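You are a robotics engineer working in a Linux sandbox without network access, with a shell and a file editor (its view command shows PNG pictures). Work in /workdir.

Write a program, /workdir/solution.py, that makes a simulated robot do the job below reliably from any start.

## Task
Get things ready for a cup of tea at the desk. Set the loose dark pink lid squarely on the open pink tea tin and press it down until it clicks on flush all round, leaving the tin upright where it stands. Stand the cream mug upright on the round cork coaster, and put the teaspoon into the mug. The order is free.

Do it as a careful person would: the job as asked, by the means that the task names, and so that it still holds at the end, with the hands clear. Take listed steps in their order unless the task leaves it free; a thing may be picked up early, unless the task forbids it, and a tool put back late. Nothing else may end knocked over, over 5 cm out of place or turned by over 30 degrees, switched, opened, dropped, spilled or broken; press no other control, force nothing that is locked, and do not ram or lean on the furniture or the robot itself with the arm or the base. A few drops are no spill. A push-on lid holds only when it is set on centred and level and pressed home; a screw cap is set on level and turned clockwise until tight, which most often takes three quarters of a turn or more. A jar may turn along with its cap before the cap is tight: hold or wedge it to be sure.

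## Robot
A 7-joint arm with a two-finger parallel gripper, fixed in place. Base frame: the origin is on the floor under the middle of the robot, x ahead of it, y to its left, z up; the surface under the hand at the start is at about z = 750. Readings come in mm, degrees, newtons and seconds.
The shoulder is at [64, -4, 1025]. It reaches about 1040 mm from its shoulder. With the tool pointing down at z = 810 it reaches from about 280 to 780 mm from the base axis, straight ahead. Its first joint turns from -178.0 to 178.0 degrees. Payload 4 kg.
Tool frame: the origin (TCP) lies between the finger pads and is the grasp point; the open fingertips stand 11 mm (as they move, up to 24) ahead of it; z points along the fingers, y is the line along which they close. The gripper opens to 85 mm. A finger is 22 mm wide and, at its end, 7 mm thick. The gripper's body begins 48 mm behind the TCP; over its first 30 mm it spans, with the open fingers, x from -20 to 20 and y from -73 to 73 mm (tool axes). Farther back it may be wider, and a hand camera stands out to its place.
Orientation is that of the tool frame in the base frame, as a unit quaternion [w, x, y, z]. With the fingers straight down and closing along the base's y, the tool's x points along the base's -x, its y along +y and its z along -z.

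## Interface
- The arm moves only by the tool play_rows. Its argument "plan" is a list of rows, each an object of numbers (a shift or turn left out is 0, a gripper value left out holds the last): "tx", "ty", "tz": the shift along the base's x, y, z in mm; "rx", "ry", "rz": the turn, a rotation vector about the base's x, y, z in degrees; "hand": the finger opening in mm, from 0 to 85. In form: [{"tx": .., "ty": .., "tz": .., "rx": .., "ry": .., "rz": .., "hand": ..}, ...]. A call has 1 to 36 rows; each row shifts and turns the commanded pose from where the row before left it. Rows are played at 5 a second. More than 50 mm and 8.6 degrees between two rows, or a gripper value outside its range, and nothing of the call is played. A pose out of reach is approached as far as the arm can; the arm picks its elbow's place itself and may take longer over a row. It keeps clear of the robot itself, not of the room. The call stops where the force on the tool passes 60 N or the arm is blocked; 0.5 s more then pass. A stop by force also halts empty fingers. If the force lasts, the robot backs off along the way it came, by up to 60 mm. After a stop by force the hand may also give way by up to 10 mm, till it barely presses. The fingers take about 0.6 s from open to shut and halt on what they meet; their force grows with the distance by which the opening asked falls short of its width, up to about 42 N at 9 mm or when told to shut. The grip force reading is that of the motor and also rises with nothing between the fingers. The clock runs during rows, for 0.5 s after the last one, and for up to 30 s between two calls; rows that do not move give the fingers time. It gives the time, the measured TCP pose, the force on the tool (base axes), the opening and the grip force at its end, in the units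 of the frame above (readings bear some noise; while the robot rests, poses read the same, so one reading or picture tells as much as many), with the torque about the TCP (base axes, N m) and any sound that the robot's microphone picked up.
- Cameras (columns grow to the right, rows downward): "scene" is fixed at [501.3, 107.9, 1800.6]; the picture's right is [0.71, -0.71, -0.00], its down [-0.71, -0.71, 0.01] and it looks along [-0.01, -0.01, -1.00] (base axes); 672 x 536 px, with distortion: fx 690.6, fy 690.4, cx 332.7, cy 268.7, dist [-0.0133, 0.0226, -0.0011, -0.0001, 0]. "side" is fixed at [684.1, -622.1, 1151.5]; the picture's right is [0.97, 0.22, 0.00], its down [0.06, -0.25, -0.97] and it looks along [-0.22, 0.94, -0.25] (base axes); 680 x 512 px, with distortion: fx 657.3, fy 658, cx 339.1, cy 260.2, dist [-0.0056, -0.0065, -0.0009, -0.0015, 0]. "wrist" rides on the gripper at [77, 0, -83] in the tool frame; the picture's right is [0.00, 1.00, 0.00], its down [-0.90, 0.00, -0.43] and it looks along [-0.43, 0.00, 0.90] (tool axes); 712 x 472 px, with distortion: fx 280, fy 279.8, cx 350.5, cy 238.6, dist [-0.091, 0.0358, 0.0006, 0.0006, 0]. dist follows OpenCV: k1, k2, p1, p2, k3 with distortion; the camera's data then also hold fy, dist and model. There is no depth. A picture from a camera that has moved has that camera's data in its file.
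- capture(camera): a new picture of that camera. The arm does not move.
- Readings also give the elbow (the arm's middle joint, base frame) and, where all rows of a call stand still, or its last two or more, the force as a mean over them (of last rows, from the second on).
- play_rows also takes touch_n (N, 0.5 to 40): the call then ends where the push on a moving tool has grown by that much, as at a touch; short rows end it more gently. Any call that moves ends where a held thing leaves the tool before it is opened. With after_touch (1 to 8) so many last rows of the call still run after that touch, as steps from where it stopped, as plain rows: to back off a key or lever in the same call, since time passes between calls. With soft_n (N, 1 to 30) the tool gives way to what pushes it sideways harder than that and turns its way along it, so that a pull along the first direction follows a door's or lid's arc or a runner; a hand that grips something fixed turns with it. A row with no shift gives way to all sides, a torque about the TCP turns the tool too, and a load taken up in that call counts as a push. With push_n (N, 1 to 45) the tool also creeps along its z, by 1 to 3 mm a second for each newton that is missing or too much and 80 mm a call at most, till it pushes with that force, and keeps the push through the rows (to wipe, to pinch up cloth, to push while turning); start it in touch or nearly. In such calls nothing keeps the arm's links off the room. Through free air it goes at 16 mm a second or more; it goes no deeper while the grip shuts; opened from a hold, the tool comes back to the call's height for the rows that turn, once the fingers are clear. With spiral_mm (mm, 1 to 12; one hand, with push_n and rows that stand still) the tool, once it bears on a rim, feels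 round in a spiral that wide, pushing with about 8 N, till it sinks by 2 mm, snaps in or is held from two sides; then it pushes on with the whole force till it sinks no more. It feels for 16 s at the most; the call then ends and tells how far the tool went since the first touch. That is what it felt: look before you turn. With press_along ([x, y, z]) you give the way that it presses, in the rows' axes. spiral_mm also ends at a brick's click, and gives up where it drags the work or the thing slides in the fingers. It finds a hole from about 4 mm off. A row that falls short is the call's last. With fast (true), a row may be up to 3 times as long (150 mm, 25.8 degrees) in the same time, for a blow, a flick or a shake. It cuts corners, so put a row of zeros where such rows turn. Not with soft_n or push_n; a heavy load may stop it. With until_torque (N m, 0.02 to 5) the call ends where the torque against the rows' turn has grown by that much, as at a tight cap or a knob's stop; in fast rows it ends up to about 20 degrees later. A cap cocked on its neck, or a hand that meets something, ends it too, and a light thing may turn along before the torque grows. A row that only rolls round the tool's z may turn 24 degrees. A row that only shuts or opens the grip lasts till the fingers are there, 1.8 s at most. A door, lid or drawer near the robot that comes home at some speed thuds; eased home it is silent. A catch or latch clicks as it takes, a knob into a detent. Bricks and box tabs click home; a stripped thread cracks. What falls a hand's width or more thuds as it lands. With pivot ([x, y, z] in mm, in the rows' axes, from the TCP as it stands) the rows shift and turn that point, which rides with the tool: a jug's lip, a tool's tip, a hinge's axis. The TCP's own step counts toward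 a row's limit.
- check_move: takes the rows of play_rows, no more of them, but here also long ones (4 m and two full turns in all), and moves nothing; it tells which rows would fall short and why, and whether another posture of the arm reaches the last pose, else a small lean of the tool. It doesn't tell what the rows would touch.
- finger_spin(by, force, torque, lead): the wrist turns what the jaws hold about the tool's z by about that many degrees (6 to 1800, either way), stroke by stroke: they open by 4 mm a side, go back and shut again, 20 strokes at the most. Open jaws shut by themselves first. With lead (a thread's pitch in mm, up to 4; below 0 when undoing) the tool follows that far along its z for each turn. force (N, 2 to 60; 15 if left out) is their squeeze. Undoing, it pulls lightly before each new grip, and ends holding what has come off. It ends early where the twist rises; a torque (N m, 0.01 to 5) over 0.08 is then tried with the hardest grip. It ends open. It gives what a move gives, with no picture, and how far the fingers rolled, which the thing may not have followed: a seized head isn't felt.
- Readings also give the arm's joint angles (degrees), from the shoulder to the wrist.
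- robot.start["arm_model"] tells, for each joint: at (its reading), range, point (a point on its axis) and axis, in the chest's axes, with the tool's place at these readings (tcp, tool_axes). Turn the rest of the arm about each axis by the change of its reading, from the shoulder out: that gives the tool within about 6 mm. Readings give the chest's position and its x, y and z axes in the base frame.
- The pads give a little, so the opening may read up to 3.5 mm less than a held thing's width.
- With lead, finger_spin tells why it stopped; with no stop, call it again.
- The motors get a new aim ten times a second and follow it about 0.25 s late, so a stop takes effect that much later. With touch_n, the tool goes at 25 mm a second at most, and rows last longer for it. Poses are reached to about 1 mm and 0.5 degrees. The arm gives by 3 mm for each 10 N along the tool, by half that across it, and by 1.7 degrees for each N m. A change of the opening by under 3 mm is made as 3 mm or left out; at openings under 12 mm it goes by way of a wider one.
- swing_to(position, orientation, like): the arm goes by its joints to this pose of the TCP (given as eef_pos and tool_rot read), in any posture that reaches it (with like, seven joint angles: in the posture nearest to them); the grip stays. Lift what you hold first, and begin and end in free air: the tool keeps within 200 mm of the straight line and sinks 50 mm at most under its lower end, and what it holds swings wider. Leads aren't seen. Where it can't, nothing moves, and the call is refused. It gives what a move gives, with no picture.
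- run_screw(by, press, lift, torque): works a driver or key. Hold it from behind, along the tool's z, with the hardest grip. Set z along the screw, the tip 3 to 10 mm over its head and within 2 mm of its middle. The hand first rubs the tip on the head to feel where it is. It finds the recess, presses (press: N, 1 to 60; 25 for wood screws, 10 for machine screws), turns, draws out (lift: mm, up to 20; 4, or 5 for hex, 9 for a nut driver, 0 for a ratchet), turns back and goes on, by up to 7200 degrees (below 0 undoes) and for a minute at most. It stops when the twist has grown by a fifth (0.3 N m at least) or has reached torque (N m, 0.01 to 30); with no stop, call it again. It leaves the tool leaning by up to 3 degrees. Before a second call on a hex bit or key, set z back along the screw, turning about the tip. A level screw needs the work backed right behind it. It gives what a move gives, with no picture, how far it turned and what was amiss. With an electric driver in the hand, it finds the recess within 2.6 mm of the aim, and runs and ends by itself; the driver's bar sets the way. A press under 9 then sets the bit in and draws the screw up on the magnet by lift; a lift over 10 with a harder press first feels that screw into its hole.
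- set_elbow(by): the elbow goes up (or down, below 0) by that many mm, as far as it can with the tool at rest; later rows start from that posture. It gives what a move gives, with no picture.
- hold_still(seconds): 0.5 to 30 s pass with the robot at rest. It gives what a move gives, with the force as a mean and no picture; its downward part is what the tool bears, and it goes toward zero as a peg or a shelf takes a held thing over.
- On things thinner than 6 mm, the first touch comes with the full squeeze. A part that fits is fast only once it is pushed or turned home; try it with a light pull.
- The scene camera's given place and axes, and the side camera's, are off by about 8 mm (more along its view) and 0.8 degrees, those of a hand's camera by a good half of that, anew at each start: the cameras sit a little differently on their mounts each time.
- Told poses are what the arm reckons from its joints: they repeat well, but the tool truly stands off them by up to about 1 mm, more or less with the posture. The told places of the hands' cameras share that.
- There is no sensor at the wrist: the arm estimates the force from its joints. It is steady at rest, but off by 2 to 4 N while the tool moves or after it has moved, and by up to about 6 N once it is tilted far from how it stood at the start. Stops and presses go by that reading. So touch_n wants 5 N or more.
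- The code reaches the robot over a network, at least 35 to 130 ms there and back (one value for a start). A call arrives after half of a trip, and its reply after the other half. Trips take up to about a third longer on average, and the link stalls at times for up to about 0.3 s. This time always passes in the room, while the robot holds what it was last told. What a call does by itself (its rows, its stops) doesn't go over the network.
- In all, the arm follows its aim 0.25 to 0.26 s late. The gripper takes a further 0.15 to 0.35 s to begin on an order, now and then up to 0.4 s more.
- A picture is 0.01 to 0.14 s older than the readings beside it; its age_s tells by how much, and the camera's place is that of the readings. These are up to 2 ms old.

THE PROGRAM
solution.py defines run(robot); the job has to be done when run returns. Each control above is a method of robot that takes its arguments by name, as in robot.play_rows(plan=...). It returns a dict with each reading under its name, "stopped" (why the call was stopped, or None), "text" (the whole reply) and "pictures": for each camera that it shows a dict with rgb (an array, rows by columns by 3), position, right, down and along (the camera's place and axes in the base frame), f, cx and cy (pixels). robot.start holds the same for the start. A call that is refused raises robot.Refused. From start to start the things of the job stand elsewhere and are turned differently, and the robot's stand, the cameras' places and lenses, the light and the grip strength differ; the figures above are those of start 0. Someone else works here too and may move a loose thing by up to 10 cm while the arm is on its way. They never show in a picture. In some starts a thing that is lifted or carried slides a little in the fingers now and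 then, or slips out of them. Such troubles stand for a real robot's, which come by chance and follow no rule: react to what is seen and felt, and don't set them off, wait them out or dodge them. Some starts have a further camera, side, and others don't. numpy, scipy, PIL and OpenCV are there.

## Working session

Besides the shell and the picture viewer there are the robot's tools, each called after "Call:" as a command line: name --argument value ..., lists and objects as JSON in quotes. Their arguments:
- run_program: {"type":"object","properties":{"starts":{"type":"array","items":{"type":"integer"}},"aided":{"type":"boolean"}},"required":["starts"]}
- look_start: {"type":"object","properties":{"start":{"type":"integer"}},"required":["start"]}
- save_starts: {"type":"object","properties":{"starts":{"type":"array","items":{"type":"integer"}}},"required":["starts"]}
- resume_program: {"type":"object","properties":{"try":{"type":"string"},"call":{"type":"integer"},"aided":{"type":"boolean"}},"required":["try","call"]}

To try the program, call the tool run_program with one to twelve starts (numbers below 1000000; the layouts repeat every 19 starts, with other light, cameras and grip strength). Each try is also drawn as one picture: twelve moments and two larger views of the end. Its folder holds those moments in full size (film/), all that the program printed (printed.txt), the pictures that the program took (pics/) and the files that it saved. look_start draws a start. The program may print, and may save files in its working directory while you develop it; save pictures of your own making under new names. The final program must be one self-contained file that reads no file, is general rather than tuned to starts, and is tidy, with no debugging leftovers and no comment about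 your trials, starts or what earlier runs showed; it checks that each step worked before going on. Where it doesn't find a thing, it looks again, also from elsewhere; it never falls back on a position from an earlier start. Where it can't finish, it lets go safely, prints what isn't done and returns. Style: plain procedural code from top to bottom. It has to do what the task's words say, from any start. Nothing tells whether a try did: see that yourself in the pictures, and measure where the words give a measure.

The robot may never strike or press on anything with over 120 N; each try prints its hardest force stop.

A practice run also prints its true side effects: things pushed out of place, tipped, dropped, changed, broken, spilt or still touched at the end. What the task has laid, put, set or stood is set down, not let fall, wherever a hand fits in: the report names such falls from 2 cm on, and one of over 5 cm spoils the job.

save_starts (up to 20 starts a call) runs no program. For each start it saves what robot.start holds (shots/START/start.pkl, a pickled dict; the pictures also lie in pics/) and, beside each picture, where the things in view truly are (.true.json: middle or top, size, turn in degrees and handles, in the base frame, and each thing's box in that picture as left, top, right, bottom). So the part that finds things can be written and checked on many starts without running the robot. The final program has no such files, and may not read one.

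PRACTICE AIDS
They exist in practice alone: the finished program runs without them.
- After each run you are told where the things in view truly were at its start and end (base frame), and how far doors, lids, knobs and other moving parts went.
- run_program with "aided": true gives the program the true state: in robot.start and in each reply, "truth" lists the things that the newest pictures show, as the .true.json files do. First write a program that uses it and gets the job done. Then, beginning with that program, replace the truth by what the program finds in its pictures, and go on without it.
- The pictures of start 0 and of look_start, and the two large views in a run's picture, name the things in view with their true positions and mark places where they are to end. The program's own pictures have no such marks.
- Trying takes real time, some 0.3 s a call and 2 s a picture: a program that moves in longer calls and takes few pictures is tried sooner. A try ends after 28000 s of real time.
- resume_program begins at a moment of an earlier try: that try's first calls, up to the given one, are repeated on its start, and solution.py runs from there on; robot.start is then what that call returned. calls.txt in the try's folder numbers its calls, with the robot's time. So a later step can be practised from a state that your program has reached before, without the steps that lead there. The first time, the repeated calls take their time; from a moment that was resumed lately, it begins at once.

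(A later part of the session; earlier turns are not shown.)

```bash
cd /workdir && cat src/a_head.py src/b_vision.py src/b2_fit.py src/b3_cal.py
```

```text
"""Get a desk ready for tea: mug on the coaster, lid on the tin, teaspoon in the mug.

Lengths are in mm, angles in degrees, forces in N. The pose of a thing is
[x, y, z, yaw, pitch, roll], where z is the height of its foot.
"""
import cv2
import numpy as np
from scipy.ndimage import gaussian_filter1d, map_coordinates
from scipy.optimize import least_squares
from scipy.spatial import cKDTree
from scipy.spatial.transform import Rotation

DESK_Z = 750.0
UP = np.array([0.0, 0.0, 1.0])

# Top outline of each upright thing as a rounded square: half width, corner radius, height.
SHAPES = {
    "coaster": (49.8, 49.8, 6.0),
    "mug": (37.8, 37.8, 94.5),
    "tin": (35.9, 13.0, 112.5),
    "lid": (38.0, 14.0, 17.0),
}
# The teaspoon as it lies: distance from its middle towards the bowl, half width, height.
SPOON = np.array([
    [-70, 0.5, 2], [-68.5, 3.2, 2], [-64, 4.8, 2], [-40, 4.2, 4.5], [-20, 3.2, 8], [0, 2.3, 12],
    [14, 2.1, 13], [22, 2.5, 10], [25, 7, 8], [30, 11, 8], [37, 13.6, 8], [45, 14.5, 8],
    [54, 13.4, 8], [62, 10.3, 8], [67.5, 6, 8], [70, 0.5, 8]])
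# Edges of an open finger pad as the hand camera sees them: from, to (y from the pad's face), samples.
PAD_EDGES = [((9.5, 5.5, 9), (9.5, 1.5, 9), 10), ((6, 0.13, 11), (-6, 0.13, 11), 12),
             ((-11, 0.35, 5), (-11, 0.35, -20), 18)]
# The hand behind its fingers, as boxes in the tool frame: body, base, wrist, two cameras, plug.
HAND_BOXES = [((-20, -73, -92), (20, 73, -48)), ((-38, -38, -130), (38, 38, -90)),
              ((-45, -45, -200), (45, 45, -130)), ((38, -22, -120), (98, 22, -76)),
              ((45, -46, -165), (75, 46, -127)), ((-59, -22, -120), (-38, 22, -74))]
CAMERA_IN_HAND = np.array([77.0, 0.0, -83.0])
OPEN = 85.0
HELD_WIDTH = {"lid": (70.0, 83.5), "mug": (71.0, 82.0), "spoon": (1.0, 14.0)}
CLUTTER_HEIGHT = 40.0
MUG_FLOOR = 8.0
ATTEMPTS = 5


class Setback(Exception):
    """A step did not go as planned."""


# ---------------------------------------------------------------- geometry

def wrap(angle, period=360.0):
    return (angle + period / 2) % period - period / 2


def level(angle):
    """The level unit vector with this bearing."""
    return np.array([np.cos(np.radians(angle)), np.sin(np.radians(angle)), 0.0])


def bearing(vector):
    return np.degrees(np.arctan2(vector[1], vector[0]))


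def turn(axis, angle):
    return Rotation.from_rotvec(np.asarray(axis, float) * angle, degrees=True).as_matrix()


def apart(a, b):
    """The level distance between two places."""
    return np.hypot(a[0] - b[0], a[1] - b[1])


def axes_of(pose):
    return Rotation.from_euler("ZYX", pose[3:], degrees=True).as_matrix()


def pose_of(position, axes):
    return np.r_[position, Rotation.from_matrix(axes).as_euler("ZYX", degrees=True)]


def placed(points, pose):
    """Points of a thing's own frame in the base frame."""
    return points @ axes_of(pose).T + pose[:3]


def outline(name):
    """Evenly spaced points round a thing's top outline, and their outward normals."""
    if name == "spoon":
        corners = np.vstack([SPOON * [1, -1, 1], SPOON[::-1]])
    else:
        half, radius, height = SHAPES[name]
        rays = np.array([level(a) for a in np.arange(1, 360, 2)])
        corners = np.sign(rays) * (half - radius) + rays * radius + height * UP
    corners = np.vstack([corners, corners[0]])
    run = np.r_[0, np.cumsum(np.linalg.norm(np.diff(corners, axis=0), axis=1))]
    stations = np.linspace(0, run[-1], 160, endpoint=False)
    points = np.column_stack([np.interp(stations, run, c) for c in corners.T])
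    normals = np.cross(np.roll(points, -1, 0) - np.roll(points, 1, 0), UP)
    return points, normals / np.linalg.norm(normals, axis=1, keepdims=True)


def box(low, high):
    """Points about 8 mm apart on the faces of a box."""
    ticks = [np.linspace(a, b, int((b - a) / 8) + 2) for a, b in zip(low, high)]
    points = np.stack(np.meshgrid(*ticks), -1).reshape(-1, 3)
    return points[((points == low) | (points == high)).any(1)]


def body(name):
    """Points on a thing's surface, in its own frame."""
    rim = outline(name)[0][::4]
    if name == "spoon":
        return rim
    wall = np.vstack([rim * [1.03, 1.03, s] for s in np.linspace(0, 1, int(rim[0, 2] / 8) + 2)])
    if name == "mug":
        return np.vstack([wall, box((39, -7, 20), (77, 7, 84))])
    return np.vstack([wall] + [rim * [s, s, 1] for s in (0.25, 0.5, 0.75)])


# ---------------------------------------------------------------- cameras

def mounted(picture, mount=np.zeros(6)):
    """A picture with its camera's place corrected by a shift and a turn in the camera's axes."""
    axes = Rotation.from_matrix(np.column_stack([picture[k] for k in ("right", "down", "along")]))
    return dict(picture, origin=picture["position"] + axes.apply(mount[:3]),
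                axes=(axes * Rotation.from_rotvec(mount[3:], degrees=True)).as_matrix())


def project(view, points):
    """Pixels of points; those that the camera cannot see fall outside the picture."""
    q = (points - view["origin"]) @ view["axes"]
    x, y = (q[..., i] / np.maximum(q[..., 2], 1.0) for i in (0, 1))
    k1, k2, p1, p2, k3 = view.get("dist", np.zeros(5))
    r = x * x + y * y
    gain = 1 + r * (k1 + r * (k2 + r * k3))
    u = view["cx"] + view["f"] * (x * gain + 2 * p1 * x * y + p2 * (r + 2 * x * x))
    v = view["cy"] + view.get("fy", view["f"]) * (y * gain + p1 * (r + 2 * y * y) + 2 * p2 * x * y)
    return np.where(((q[..., 2] > 1) & (r < 3))[..., None], np.stack([u, v], -1), -99.0)


def on_plane(view, pixels, z):
    """Where the rays through these pixels meet the height z."""
    lens = np.array([[view["f"], 0, view["cx"]], [0, view.get("fy", view["f"]), view["cy"]], [0, 0, 1]])
    flat = cv2.undistortPointsIter(pixels.reshape(-1, 1, 2), lens, np.array(view.get("dist", np.zeros(5))),
                                   None, None, (cv2.TERM_CRITERIA_COUNT, 20, 0))[:, 0]
    rays = np.c_[flat, np.ones(len(flat))] @ view["axes"].T
    return view["origin"] + rays * ((z - view["origin"][2]) / rays[:, 2])[:, None]


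def fingertip(width):
    """How far the fingertips stand ahead of the TCP at an opening."""
    return np.sqrt(57.15 ** 2 - (width / 2 - 6.3) ** 2) - 33.15


def behind_hand(view, points):
    """Which points the gripper hides from its own camera."""
    position, axes, width = view["hand"]
    eye, rays = (view["origin"] - position) @ axes, (points - view["origin"]) @ axes
    hidden = np.zeros(points.shape[:-1], bool)
    for x in (-12, 0, 12):
        part = (x - eye[0]) / np.minimum(rays[..., 0], -1e-6)
        out = np.abs(eye[1] + part * rays[..., 1]) - width / 2
        back = fingertip(width) - eye[2] - part * rays[..., 2]
        hidden |= (part < 1.1) & ((back > 75) | ((back > -2) & (out > -3) & (out < 16 + 0.6 * back)))
    return hidden


def sample(view, points):
    """The logarithm of the colour at a grid of points, and which of them the camera sees."""
    pixels = project(view, points).astype(np.float32)
    rows, columns = view["rgb"].shape[:2]
    seen = ((pixels >= 0) & (pixels <= [columns - 1, rows - 1])).all(-1)
    if "hand" in view:
        seen &= ~behind_hand(view, points)
    colour = cv2.remap(view["rgb"].astype(np.float32), pixels, None, cv2.INTER_LINEAR,
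                       borderMode=cv2.BORDER_REPLICATE)
    return np.log(colour + 12), seen


# ---------------------------------------------------------------- finding things

def ramp(value, zero, one):
    return np.clip((value - zero) / (one - zero), 0, 1)


def level_grid(centre, reach, step):
    ticks = np.arange(-reach, reach + step / 2, step)
    return np.stack(np.meshgrid(ticks, ticks, [0.0]), -1)[:, :, 0] + centre[:3]


def edge_field(colour, seen):
    """Edges as complex numbers: twice their direction, and a strength that saturates at 1."""
    smooth = cv2.GaussianBlur(colour, (0, 0), 0.8)
    slope = np.gradient(smooth, axis=1) + 1j * np.gradient(smooth, axis=0)
    field = (slope ** 2).mean(-1)
    inner = cv2.erode(seen.astype(np.uint8), np.ones((7, 7)))
    return inner * field / (np.abs(field) + 0.03 ** 2)


def gather(image, offsets, weights=1.0):
    """At each pixel, the weighted mean of an image over a set of pixel offsets."""
    cells = np.rint(offsets[:, :2]).astype(int)
    reach = np.abs(cells).max()
    kernel = np.zeros((2 * reach + 1, 2 * reach + 1), np.float32)
    np.add.at(kernel, (cells[:, 1] + reach, cells[:, 0] + reach), weights / len(cells))
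    return cv2.filter2D(np.ascontiguousarray(image, np.float32), -1, kernel, borderType=cv2.BORDER_REPLICATE)


def colour_match(name, colour, step):
    """From 0 to 1: whether the colours in and round a thing's outline are the thing's own."""
    points, normals = outline(name)
    grey, red, yellow = colour.mean(-1), colour[..., 0] - colour[..., 1], colour[..., 1] - colour[..., 2]
    bare = (cv2.blur(red, (5, 5)) < 0.13).astype(np.float32)
    around = np.vstack([points + normals * d for d in (10, 16, 22)]) / step
    within = np.vstack([points * s for s in (0.3, 0.5, 0.65, 0.8)]) / step
    share = gather(bare, around)
    on_desk = ramp(share, 0.05, 0.3)
    if name == "spoon":
        return ramp(share, 0.2, 0.55)
    lighter, redder, yellower = (gather(c, within) - gather(c * bare, around) / np.maximum(share, 0.01)
                                 for c in (grey, red, yellow))
    if name == "lid":
        return on_desk * ramp(redder, 0.25, 0.45) * ramp(yellower, 0.2, 0.05)
    if name == "coaster":
        return on_desk * ramp(redder, 0.1, 0.2) * ramp(yellower, 0.12, 0.25) * ramp(lighter, -0.8, -0.45)
    if name == "mug":
        rim = gather(grey, points / step) - gather(grey, within)
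        return on_desk * ramp(redder, 0.4, 0.3) * ramp(yellower, -0.02, 0.08) * ramp(rim, 0.1, 0.4)
    return on_desk * ramp(redder, 0.42, 0.3) * ramp(lighter, 0.0, -0.3)


def search(view, name, centre, reach, step):
    """Likely places of a thing round a centre at the height of its foot: (score, pose), best first."""
    points, normals = outline(name)
    grid = level_grid(centre, reach, step)
    colour, seen = sample(view, grid + points[:, 2].mean() * UP)
    edges = edge_field(colour, seen)
    parts = [points[:, 0] > 22, points[:, 0] <= 22] if name == "spoon" else [slice(None)]
    yaws = {"spoon": range(0, 360, 4), "lid": range(0, 90, 5), "tin": range(0, 90, 5)}.get(name, [0])
    if name == "mug":
        points = points - 2 * normals
    best, best_yaw = np.zeros(seen.shape), np.zeros(seen.shape)
    for yaw in yaws:
        offsets = points @ turn(UP, yaw).T / step
        doubled = ((normals[:, 0] + 1j * normals[:, 1]) * np.exp(1j * np.radians(yaw))) ** 2
        match = np.min([gather(edges.real, offsets[p], doubled[p].real)
                        + gather(edges.imag, offsets[p], doubled[p].imag) for p in parts], axis=0)
        best_yaw[match > best] = yaw
        best = np.maximum(best, match)
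    best *= colour_match(name, colour, step) * seen
    found = []
    for _ in range(3):
        peak = np.unravel_index(best.argmax(), best.shape)
        found.append((best[peak], np.r_[grid[peak], best_yaw[peak], 0, 0]))
        best[np.linalg.norm(grid - grid[peak], axis=-1) < 60] = 0
    return found


def edge_strength(name, colour, step):
    """How much each place on colour profiles, which run outward across an outline, looks like its edge."""
    slope = gaussian_filter1d(np.exp(colour), 0.45 / step, axis=1, order=1, mode="nearest") / step
    slope /= np.exp(colour).mean((1, 2), keepdims=True)
    if name == "lid":
        return slope[..., 1] - slope[..., 0]
    if name == "coaster":
        return slope[..., 2] - slope[..., 0]
    if name == "tin":
        return slope.mean(-1)
    size = np.abs(slope).mean(-1)
    if name == "mug":
        half_wall = round(1.9 / step)
        return np.sqrt(np.roll(size, half_wall, 1) * np.roll(size, -half_wall, 1))
    return size


def fit(view, name, pose, free, reaches=(5, 3, 2)):
    """Fit the free entries of a pose to a thing's edges; also gives the share of the outline that agrees."""
    rim, normals = outline(name)
    pose, step, sideways = pose.copy(), 0.1, np.cross(UP, normals)
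    for reach in reaches:
        points = rim.copy()
        if name == "lid":
            eye = (view["origin"] - pose[:3]) @ axes_of(pose)
            points[((eye - rim) * normals).sum(1) > 0, 2] = 0
        ticks = np.arange(-reach - 3, reach + 3, step)
        lines = points[:, None] + ticks[:, None] * normals[:, None]
        strips = [sample(view, placed(lines + s * sideways[:, None], pose)) for s in (-0.7, 0, 0.7)]
        strength = edge_strength(name, np.mean([s[0] for s in strips], 0), step) * (np.abs(ticks) <= reach)
        visible = strips[1][1].all(1)
        used = visible & (strength.max(1) > 0.03)
        if used.sum() < 30:
            return pose, 0.0
        edges = lines[np.arange(len(lines)), strength.argmax(1)][used]
        pixels = project(view, placed(edges, pose))
        along = project(view, placed(edges + sideways[used], pose)) - pixels
        across = along[:, ::-1] * [1, -1] / (along ** 2).sum(1, keepdims=True)

        def misses(values):
            pose[free] = values
            return ((project(view, placed(points[used], pose)) - pixels) * across).sum(1)

        miss = misses(least_squares(misses, pose[free], loss="cauchy", f_scale=reach / 5).x)
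    return pose, (np.abs(miss) < 1.0).sum() / max(visible.sum(), 80)


def handle_bearing(view, mug):
    """The way that the mug's handle points: where a cream bar runs out from its wall."""
    bearings = np.arange(360.0)
    strip = np.linspace([50, 0, 84], [72, 0, 70], 16)[:, None] + np.arange(-12, 12.5, 0.5)[:, None] * [0, 1, 0]
    colour, seen = sample(view, np.array([strip.reshape(-1, 3) @ turn(UP, b).T for b in bearings]) + mug[:3])
    colour, seen = colour.reshape(-1, *strip.shape), seen.reshape(-1, *strip.shape[:2])
    colour = np.concatenate([colour, 2 * (colour[..., :1] - colour[..., 2:])], -1)
    across, along = (np.linalg.norm(gaussian_filter1d(colour, 0.8 / step, axis, 1), axis=-1) / step
                     for axis, step in ((2, 0.5), (1, 1.5)))
    edge = np.maximum(across - along, 0) / (across + 0.05) * seen
    match = edge[:, :, 8:16].max(2).mean(1) * edge[:, :, -16:-8].max(2).mean(1)
    middle, left, right = (colour[:, :, s].mean((1, 2)) for s in (slice(17, 32), slice(0, 6), slice(-6, None)))
    match *= 0.3 + ramp(middle[:, 3] - (left[:, 3] + right[:, 3]) / 2, -0.05, 0.15)
    match *= ramp(middle[:, 1] - np.maximum(left[:, 1], right[:, 1]), -0.8, -0.3)
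    return bearings[gaussian_filter1d(match, 1.5, mode="wrap").argmax()]


def clutter_map(view, centre):
    """A search tree of the places round a centre where the view shows anything but bare desk."""
    grid = level_grid(centre, 200, 2.0)
    colour, seen = sample(view, grid + 4 * UP)
    red = cv2.blur(colour[..., 0] - colour[..., 1], (5, 5))
    odd = (np.abs(edge_field(colour, seen)) > 0.8) | (red > np.median(red[seen]) + 0.25)
    return cKDTree(grid[odd])


def solve_mount(picture, position, axes, opening):
    """The hand camera's mounting error, from where it shows the open fingers; None if they are unclear."""
    grey = np.log(picture["rgb"].mean(-1) + 12)
    edges = np.vstack([np.linspace(a, b, count) for a, b, count in PAD_EDGES]) + [0, opening / 2, 0]
    ways = np.vstack([np.tile(np.subtract(b, a) / 100, (count, 1)) for a, b, count in PAD_EDGES])
    side = np.repeat([1, -1], len(edges))
    points, ways = (np.vstack([p, p * [1, -1, 1]]) @ axes.T for p in (edges, ways))
    pixels = project(mounted(picture), position + points)
    inward = (project(mounted(picture), position + points + ways) - pixels)[:, ::-1] * [1, -1] * side[:, None]
    inward /= np.linalg.norm(inward, axis=1, keepdims=True)

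    def darkening(image, places, gap):
        out, into = (map_coordinates(image, (places + s * inward).T[::-1], order=1, mode="nearest") for s in (-gap, gap))
        return out - into

    def misses(mount):
        gaps = ((project(mounted(picture, mount), position + points) - pixels) * inward).sum(1)
        return np.r_[gaps, mount / [20, 20, 20, 0.45, 0.45, 1]]

    shifts = np.mgrid[-50:51, -50:51].reshape(2, -1).T
    contrast = np.clip(darkening(grey, pixels + shifts[:, None], 2.5), -0.5, 0.5)
    for s in (1, -1):
        pixels[side == s] += shifts[contrast[side == s].sum(0).argmax()]
    mount = least_squares(misses, np.zeros(6)).x
    smooth = cv2.GaussianBlur(np.exp(grey), (0, 0), 0.7)
    for reach in (6, 3, 2):
        ticks = np.arange(-reach, reach, 0.05)
        pixels = project(mounted(picture, mount), position + points)
        slope = darkening(smooth, pixels + ticks[:, None, None] * inward, 0.75)
        pixels += ticks[slope.argmax(1), None] * inward
        mount = least_squares(misses, mount, loss="soft_l1", f_scale=0.5).x
    return mount if np.percentile(np.abs(misses(mount)), 90) < 0.6 else None
```

```bash
cd /workdir && cat src/c_motion.py src/d_look.py
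```

```text
# ---------------------------------------------------------------- moving the arm

def hand_turn(heading, lean=0.0):
    """The tool's axes with its camera side at this bearing and its fingers leant that way from straight down."""
    return turn(UP, heading) @ turn([0, 1, 0], -lean) @ np.diag([1.0, -1.0, -1.0])


def joints_for(job, position, axes):
    """The elbow-up joint angles of a tool pose, and by how many degrees they stay inside their limits."""
    upper, fore, hand = job["links"]
    wrist = position - hand * axes[:, 2] - job["shoulder"]
    span = np.linalg.norm(wrist)
    bend = np.arccos(np.clip((span ** 2 - upper ** 2 - fore ** 2) / (2 * upper * fore), -1, 1))
    pitch = np.arccos(wrist[2] / span) - np.arctan2(fore * np.sin(bend), upper + fore * np.cos(bend))
    forearm = turn(UP, bearing(wrist)) @ turn([0, 1, 0], np.degrees(pitch + bend))
    a, b, c = Rotation.from_matrix(forearm.T @ axes).as_euler("ZYZ", degrees=True)
    angles = np.array([bearing(wrist), np.degrees(pitch), 0, np.degrees(bend), -a, b, wrap(180 - c)])
    low, high = job["limits"].T
    return angles, min((angles - low).min(), (high - angles).min(), b - 5)


def note(job, reply):
    """Keep the readings of a reply."""
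    job.update(position=np.array(reply["eef_pos"], float), width=reply["width"], reply=reply,
               axes=Rotation.from_quat(np.roll(reply["tool_rot"], -1)).as_matrix())


def rows_through(job, poses, pace):
    """Rows from the present pose through the given ones, at most pace mm long."""
    rows, position, axes = [], job["position"], job["axes"]
    for next_position, next_axes in poses:
        shift = next_position - position
        twist = Rotation.from_matrix(next_axes @ axes.T).as_rotvec(degrees=True)
        count = int(max(np.linalg.norm(shift) / pace, np.linalg.norm(twist) / 8)) + 1
        rows += [dict(zip(("tx", "ty", "tz", "rx", "ry", "rz"), (np.r_[shift, twist] / count).tolist()))] * count
        position, axes = next_position, next_axes
    return rows


def play(job, rows, **options):
    """Play rows and check that the load is still there; tells why the arm stopped early, if it did."""
    for first in range(0, len(rows), 36):
        note(job, job["robot"].play_rows(plan=rows[first:first + 36], **options))
        if job["load"] and job["width"] < HELD_WIDTH[job["load"]][0]:
            name, job["load"] = job["load"], None
            raise Setback(f"the {name} slipped out of the fingers")
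        if job["reply"]["stopped"]:
            break
    return job["reply"]["stopped"]


def move(job, position, axes=None, pace=35, **options):
    """Go straight to a pose."""
    return play(job, rows_through(job, [(position, job["axes"] if axes is None else axes)], pace), **options)


def settle(job, position, axes):
    """Go straight to a nearby pose in free air, and make up for what the arm misses it by."""
    for _ in range(3):
        if play(job, rows_through(job, [(position, axes)], 15) + [{}]):
            raise Setback("the hand met something on its way")
        twist = Rotation.from_matrix(axes @ job["axes"].T).magnitude()
        if np.linalg.norm(position - job["position"]) < 0.4 and np.degrees(twist) < 0.3:
            break


def set_opening(job, width):
    play(job, [{"hand": width}, {}])


def arc(job, start, end):
    """Poses between two poses, round the robot and with the wrist rolled the way that its joint allows."""
    ends = []
    for position, axes in (start, end):
        offset = position - job["shoulder"]
        tilt = Rotation.align_vectors([axes[:, 2]], [-UP])[0]
        roll = wrap(bearing(tilt.inv().apply(axes[:, 0])) - bearing(offset))
        joint = joints_for(job, position, axes)[0][6]
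        ends.append(np.r_[np.hypot(*offset[:2]), bearing(offset), offset[2], joint + wrap(roll - joint), tilt.as_rotvec(degrees=True)])
    change = np.abs(ends[1] - ends[0])
    count = int(max(np.linalg.norm(end[0] - start[0]) / 30, np.hypot(change[1] + change[3], np.linalg.norm(change[4:])) / 7.5)) + 1
    return [(job["shoulder"] + s[0] * level(s[1]) + s[2] * UP, turn(s[4:], 1) @ hand_turn(s[1] + s[3]))
            for s in np.linspace(*ends, count + 1)]


def hand_points(job, width, fingers=True):
    """Points on the hand and on what it holds, in the tool frame."""
    points = [box(low, high) for low, high in HAND_BOXES]
    if fingers:
        y, tip = width / 2, fingertip(width)
        finger = np.vstack([box((-11, y, tip - 38), (11, y + 13, tip)), box((-15, y, -48), (15, y + 28, tip - 38))])
        points += [finger, finger * [1, -1, 1]]
    if job["load"]:
        points.append(body(job["load"]) @ job["hold"][1].T + job["hold"][0])
    return np.vstack(points)


def obstacles(job, *ignored):
    """A search tree of the surfaces of the known things."""
    points = [placed(body(name), pose) for name, pose in job["things"].items() if name not in (job["load"], *ignored)]
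    return cKDTree(np.vstack(points + [np.zeros((0, 3))]))


def gap(tree, points, limit=40.0):
    """The least distance of points from those of a tree, up to a limit."""
    return min(tree.query(points, distance_upper_bound=limit)[0].min(), limit)


def choose(job, options, width, *ignored):
    """The best of (cost, position, axes, ...) options that the arm reaches and that leaves the hand room."""
    hand, tree = hand_points(job, width), obstacles(job, *ignored)
    best, best_cost = None, np.inf
    for cost, position, axes, *rest in sorted(options, key=lambda option: option[0]):
        if cost >= best_cost:
            break
        spare = min(joints_for(job, position + rise * UP, axes)[1] for rise in (0, 60))
        room = gap(tree, hand @ axes.T + position) if spare > 12 else 0
        cost += 2 * max(32 - spare, 0) + 2 * max(30 - room, 0)
        if room > 7 and cost < best_cost:
            best, best_cost = (position, axes, *rest), cost
    return best


def travel(job, position, axes):
    """Go up, across and down to a pose, just high enough to clear the things on the desk."""
    hand, tree = hand_points(job, job["width"]), obstacles(job)
    ends = [(job["position"], job["axes"]), (position, axes)]
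    for height in job["desk"] + CLUTTER_HEIGHT + np.arange(0, 200, 15):
        path = [(p + max(height - p[2] - (hand @ a[2]).min(), 0) * UP, a) for p, a in arc(job, *ends)]
        if all(gap(tree, hand @ a.T + p, 20) > 15 for p, a in path):
            break
    stopped = play(job, rows_through(job, path + ends[1:], 35))
    if stopped or np.linalg.norm(position - job["position"]) > 8:
        raise Setback(f"the arm did not get where it should ({stopped})")


# ---------------------------------------------------------------- looking

def look(job):
    """A picture of the hand camera, taken at rest."""
    play(job, [{}])
    picture = job["robot"].capture(camera="wrist")["pictures"]["wrist"]
    return dict(mounted(picture, job["mount"]), hand=(job["position"], job["axes"], job["width"]))


def stand_aside(job, way):
    """Take the arm, elbow up, to one side of the desk and high above it."""
    position, axes = job["shoulder"] + 420 * level(way) + 30 * UP, hand_turn(way)
    if job["position"][2] < position[2] - 60 or job["load"]:
        travel(job, position, axes)
    if not job["load"]:
        note(job, job["robot"].swing_to(position=position.tolist(), like=joints_for(job, position, axes)[0].tolist(),
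                                        orientation=np.roll(Rotation.from_matrix(axes).as_quat(), 1).tolist()))


def calibrate(job):
    """Find how the hand camera truly sits, from pictures of the open fingers over the desk."""
    pictures = []
    for way in (0, 12, 24, 36, 48, 60, 30, 6):
        travel(job, job["shoulder"] + 620 * level(way) - 70 * UP, hand_turn(way, 25))
        view = look(job)
        pictures.append(view["rgb"])
        if len(pictures) >= 3:
            mount = solve_mount(dict(view, rgb=np.mean(pictures, 0)), *view["hand"])
            if mount is not None:
                job["mount"] = mount
                return
    raise Setback("the hand camera does not show the fingers clearly")


def measure(job, view, name, near):
    """The exact pose of a thing that the view shows round a place, or None."""
    score, pose = search(view, name, near, 190, 1.5)[0]
    free = {"spoon": [0, 1, 3], "mug": [0, 1, 2], "coaster": [0, 1, 2]}.get(name, [0, 1, 2, 3])
    pose, share = fit(view, name, pose, free)
    if score < 0.45 or share < 0.55 or score + share < 1.25 or abs(pose[2] - near[2]) > 25:
        return None
    if name == "mug":
        pose[3] = handle_bearing(view, pose)
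    job["view"] = view
    return pose


def inspect(job, name, near):
    """Look straight down on a place, then on the thing seen near it; gives its pose or None."""
    for _ in range(3):
        way = bearing(near[:3] - job["shoulder"])
        if job["load"]:
            turns = [(abs(a) / 3, turn(UP, a) @ job["axes"]) for a in range(-180, 180, 15)]
        else:
            turns = [(abs(a) / 2 + abs(lean - 20), hand_turn(way + a, lean))
                     for a in (0, -45, 45) for lean in range(0, 55, 5)]
        aside = {"mug": [25, 0, 0], "spoon": [-20, 70, 0]}.get(job["load"], [0, 0, 0])
        hand, options = hand_points(job, job["width"]), []
        for cost, axes in turns:
            eye = axes @ (CAMERA_IN_HAND + aside)
            height = {None: 160, "mug": CLUTTER_HEIGHT}.get(job["load"], 140) - (hand @ axes[2]).min()
            options += [(cost + rise, np.r_[near[:2] - eye[:2], job["desk"] + height + rise], axes) for rise in (0, 100)]
        vantage = choose(job, options, job["width"])
        if vantage is None:
            return None
        travel(job, *vantage)
        pose = measure(job, look(job), name, near)
        if pose is None:
            return None
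        job["things"][name] = pose
        if apart(pose, near) < 15:
            return pose
        near = pose
    return None


def hints(job, name):
    """Places where a thing may be: where it was, where the fixed camera shows it, where a sweep of the hand does."""
    if name in job["things"]:
        yield np.r_[job["things"][name][:2], job["desk"]]
    middle = np.r_[(job["shoulder"] + 400 * level(25))[:2], job["desk"]]
    yield from (pose for score, pose in search(job["scene"], name, middle, 700, 2.0)[:2] if score > 0.45)
    for side, ways in ((-25, range(-40, 111, 20)), (80, range(110, -41, -20))):
        stand_aside(job, side)
        job["scene"] = mounted(job["robot"].capture(camera="scene")["pictures"]["scene"])
        yield from (pose for score, pose in search(job["scene"], name, middle, 700, 2.0) if score > 0.45)
        for way in () if job["load"] else ways:
            travel(job, job["shoulder"] + 600 * level(way), hand_turn(way + 90, 15))
            view = look(job)
            score, pose = search(view, name, np.r_[view["origin"][:2], job["desk"]], 380, 2.0)[0]
            if score > 0.5:
                yield pose


def locate(job, name):
    """The pose of a thing as it is now."""
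    for near in hints(job, name):
        pose = inspect(job, name, near) if 300 < apart(near, job["shoulder"]) < 960 else None
        if pose is not None:
            return pose
    raise Setback(f"the {name} is nowhere to be seen")
```

```bash
cd /workdir && cat src/e_handle.py src/f_job.py
```

```text
# ---------------------------------------------------------------- handling things

def tool_for(job, pose):
    """The tool pose that brings the load to a pose."""
    axes = axes_of(pose) @ job["hold"][1].T
    return pose[:3] - axes @ job["hold"][0], axes


def load_pose(job):
    return pose_of(job["position"] + job["axes"] @ job["hold"][0], job["axes"] @ job["hold"][1])


def set_hold(job, pose):
    job["hold"] = (pose[:3] - job["position"]) @ job["axes"], job["axes"].T @ axes_of(pose)


def check_hold(job, view):
    """Measure how the load sits between the fingers, as it may have slid."""
    name, expected = job["load"], load_pose(job)
    free = [0, 1, 2, 4, 5] if name == "mug" else [0, 1, 2, 3, 4]
    pose, share = fit(view, name, expected, free)
    if share < 0.5:
        raise Setback(f"the {name} does not sit well between the fingers")
    set_hold(job, pose)


def pick(job, name, position, axes, opening):
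    """Take a thing by the given grasp, after a last look from just above it, and lift it clear."""
    pose, rise = job["things"][name], 65 if name == "mug" else 45
    travel(job, position + rise * UP, axes)
    now, share = fit(look(job), name, pose, [0, 1] if name == "mug" else [0, 1, 3])
    if share < 0.5 or apart(now, pose) > 6:
        raise Setback(f"the {name} is no longer where it was")
    twist = turn(UP, now[3] - pose[3])
    position, axes = now[:3] + twist @ (position - pose[:3]), twist @ axes
    if opening < OPEN:
        set_opening(job, opening)
    settle(job, position + (rise - 20) * UP, axes)
    move(job, position + 6 * UP, axes, 5, touch_n=9) or move(job, position, axes, 2, touch_n=7)
    if job["position"][2] > position[2] + 3:
        raise Setback(f"the fingers met something above the {name}")
    set_opening(job, 0)
    if not HELD_WIDTH[name][0] < job["width"] < HELD_WIDTH[name][1]:
        raise Setback(f"the fingers missed the {name}")
    job["things"][name], job["load"] = now, name
    set_hold(job, now)
    move(job, position + CLUTTER_HEIGHT * UP, axes, 12)
    check_hold(job, look(job))


def lower(job, pose, beyond):
    """Bring the load down to a pose and feel on a little further; tells whether it came to rest."""
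    position, axes = tool_for(job, pose)
    if job["position"][2] > position[2] + 6 and move(job, position + 5 * UP, axes, 5, touch_n=8):
        return True
    return bool(move(job, position - beyond * UP, axes, 1.2, touch_n=6))


def let_go(job, opening=OPEN):
    """Open the fingers and draw the hand up out of the way."""
    if job["load"]:
        job["things"][job["load"]] = load_pose(job)
    job["load"] = None
    set_opening(job, opening)
    move(job, job["position"] + 65 * UP, pace=15)
    if opening < OPEN:
        set_opening(job, OPEN)


def recover(job):
    """After a setback, put the load back where it was taken and leave the hand open and clear."""
    if job["load"]:
        position, axes = tool_for(job, job["things"][job["load"]])
        travel(job, position + CLUTTER_HEIGHT * UP, axes)
        lower(job, job["things"][job["load"]], 4)
    let_go(job, min(job["width"] + 20, OPEN))


# ---------------------------------------------------------------- the job

def take_lid(job):
    """Take the lid by two sides that have room for the fingers, here and on the tin."""
    tin, lid = job["things"]["tin"], locate(job, "lid")
    clutter = clutter_map(job["view"], lid)
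    tips = np.vstack([box((-11, y, 0), (11, y + 5, 0)) for y in (-54, 49)])
    position, options = np.r_[lid[:2], job["desk"] + 18], []
    for heading in lid[3] + np.arange(4) * 90:
        crowded = (clutter.query(lid[:3] + tips @ turn(UP, heading).T)[0] < 3).mean()
        roll = abs(wrap(heading - bearing(tin[:3] - job["shoulder"])))
        options.append((100 * crowded + roll / 10, position, hand_turn(heading), heading))
    grasp = choose(job, options, OPEN, "lid")
    if grasp is None:
        raise Setback("there is no room to take the lid")
    lid[3] = grasp[2]
    pick(job, "lid", *grasp[:2], OPEN)


def lid_seat(job):
    """The pose of the held lid when it is home on the tin, turned the way that suits the arm."""
    tin, yaw = job["things"]["tin"], load_pose(job)[3]
    seats = [np.r_[tin[:2], job["desk"] + 96, tin[3] + a, 0, 0] for a in range(0, 360, 90)]
    seat = choose(job, [(abs(wrap(s[3] - yaw)) / 5, *tool_for(job, s), s) for s in seats], OPEN, "tin")
    if seat is None:
        raise Setback("there is no room to set the lid on the tin")
    return seat


def close_tin(job):
    locate(job, "tin")
    take_lid(job)
    position, axes, seat = lid_seat(job)
    travel(job, position + 44 * UP - (axes @ CAMERA_IN_HAND) * [1, 1, 0], axes)
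    locate(job, "tin")
    check_hold(job, job["view"])
    position, axes, seat = lid_seat(job)
    travel(job, position + 36 * UP, axes)
    check_hold(job, look(job))
    position, axes = tool_for(job, seat)
    settle(job, position + 21 * UP, axes)
    for i in range(12):
        if play(job, [{"tz": -1}, {"tz": -1}], touch_n=8) or job["reply"]["force"][2] > 35:
            break
        LOG(load_pose(job))
    play(job, [{}] * 8, push_n=30)
    LOG(load_pose(job))
    look(job)
    let_go(job)
    look(job)
    set_opening(job, 0)
    move(job, seat[:3] + (18 + 24 + 8) * UP)
    move(job, seat[:3] + (18 + 24 - 8) * UP, pace=1.5, touch_n=6)
    play(job, [{}] * 8, push_n=45)
    let_go(job)
    inspect(job, "lid", seat)


def mug_on_coaster(job):
    locate(job, "coaster")
    mug = locate(job, "mug")
    way, position = bearing(mug[:3] - job["shoulder"]), mug[:3] + 77 * UP
    palm, tree = hand_points(job, OPEN, fingers=False), cKDTree(placed(body("mug"), mug))
    options = []
    for swing in range(-90, 91, 5):
        askew = abs(wrap(mug[3] - way - swing, 180))
        for lean in range(10, 60, 5) if askew < 52 else ():
            axes = hand_turn(way + swing, lean)
            if gap(tree, palm @ axes.T + position, 8) > 5:
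                options.append((abs(swing) / 2 + abs(lean - 20) + 2 * max(askew - 40, 0), position, axes))
    grasp = choose(job, options, OPEN, "mug")
    if grasp is None:
        raise Setback("the mug is out of reach")
    pick(job, "mug", *grasp, OPEN)
    coaster = locate(job, "coaster")
    check_hold(job, job["view"])
    yaw = load_pose(job)[3]
    stands = [np.r_[coaster[:2], job["desk"] + 6, yaw + a, 0, 0] for a in range(-180, 180, 10)]
    stand = choose(job, [(abs(s[3] - yaw) / 5, *tool_for(job, s), s) for s in stands], OPEN, "coaster")
    if stand is None:
        raise Setback("there is no room to stand the mug on the coaster")
    travel(job, stand[0] + 34 * UP, stand[1])
    check_hold(job, look(job))
    if not lower(job, stand[2], 8):
        raise Setback("the mug did not come to rest on the coaster")
    let_go(job)
    inspect(job, "mug", stand[2])


def spoon_grasps(job, spoon, station, leans):
    """Options to pinch the lying spoon's handle at a station along it, with the fingertips just off the desk."""
    options = []
    for lean in leans:
        axes = hand_turn(spoon[3], lean)
        corner = axes @ [-8 * np.clip(lean / 10, -1, 1), 0, 0] + axes[:, 2] * 24
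        low = 21 * np.cos(np.radians(lean)) + 8 * abs(np.sin(np.radians(lean))) + 3
        spot = spoon[:3] + station * level(spoon[3])
        options.append((abs(lean - 20), np.r_[spot[:2] - corner[:2], spoon[2] + low + 0.7], axes))
    return options


def spoon_in_mug(job):
    spoon = locate(job, "spoon")
    grasp = choose(job, spoon_grasps(job, spoon, -48, range(-15, 31, 5)), 24, "spoon")
    if grasp is None:
        raise Setback("the spoon is out of reach")
    pick(job, "spoon", *grasp, 24)
    mug = locate(job, "mug")
    check_hold(job, job["view"])
    way = bearing(mug[:3] - job["shoulder"])
    options = []
    for yaw in range(0, 360, 10):
        tip = mug[:3] + 19 * level(yaw) + (MUG_FLOOR + 2) * UP
        rest = np.r_[0, 0, 0, yaw, 65, 0.0]
        rest[:3] = tip - placed(SPOON[-1], rest)
        options.append((abs(wrap(yaw + 180 - way)) / 10, *tool_for(job, rest), rest))
    rest = choose(job, options, 26)
    if rest is None:
        raise Setback("there is no room to put the spoon into the mug")
    travel(job, rest[0] + 110 * UP, rest[1])
    check_hold(job, look(job))
    lower(job, rest[2], 0)
    look(job)
    let_go(job, 26)
    inspect(job, "mug", mug)


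def run(robot):
    model, chest = robot.start["arm_model"], np.array(robot.start["chest position"])
    joints = np.vstack([model["point"], model["tcp"]]) + chest
    job = {"robot": robot, "limits": np.array(model["range"]), "shoulder": np.r_[joints[0, :2], joints[1, 2]],
           "links": np.linalg.norm(np.diff(joints[1::2], axis=0), axis=1),
           "mount": np.zeros(6), "desk": DESK_Z, "things": {}, "load": None}
    note(job, robot.start)
    stand_aside(job, -25)
    job["scene"] = mounted(robot.capture(camera="scene")["pictures"]["scene"])
    calibrate(job)
    locate(job, "mug")
    for step in (close_tin, mug_on_coaster, spoon_in_mug):
        for _ in range(2):
            try:
                step(job)
                break
            except Setback as setback:
                print(setback)
                recover(job)
```

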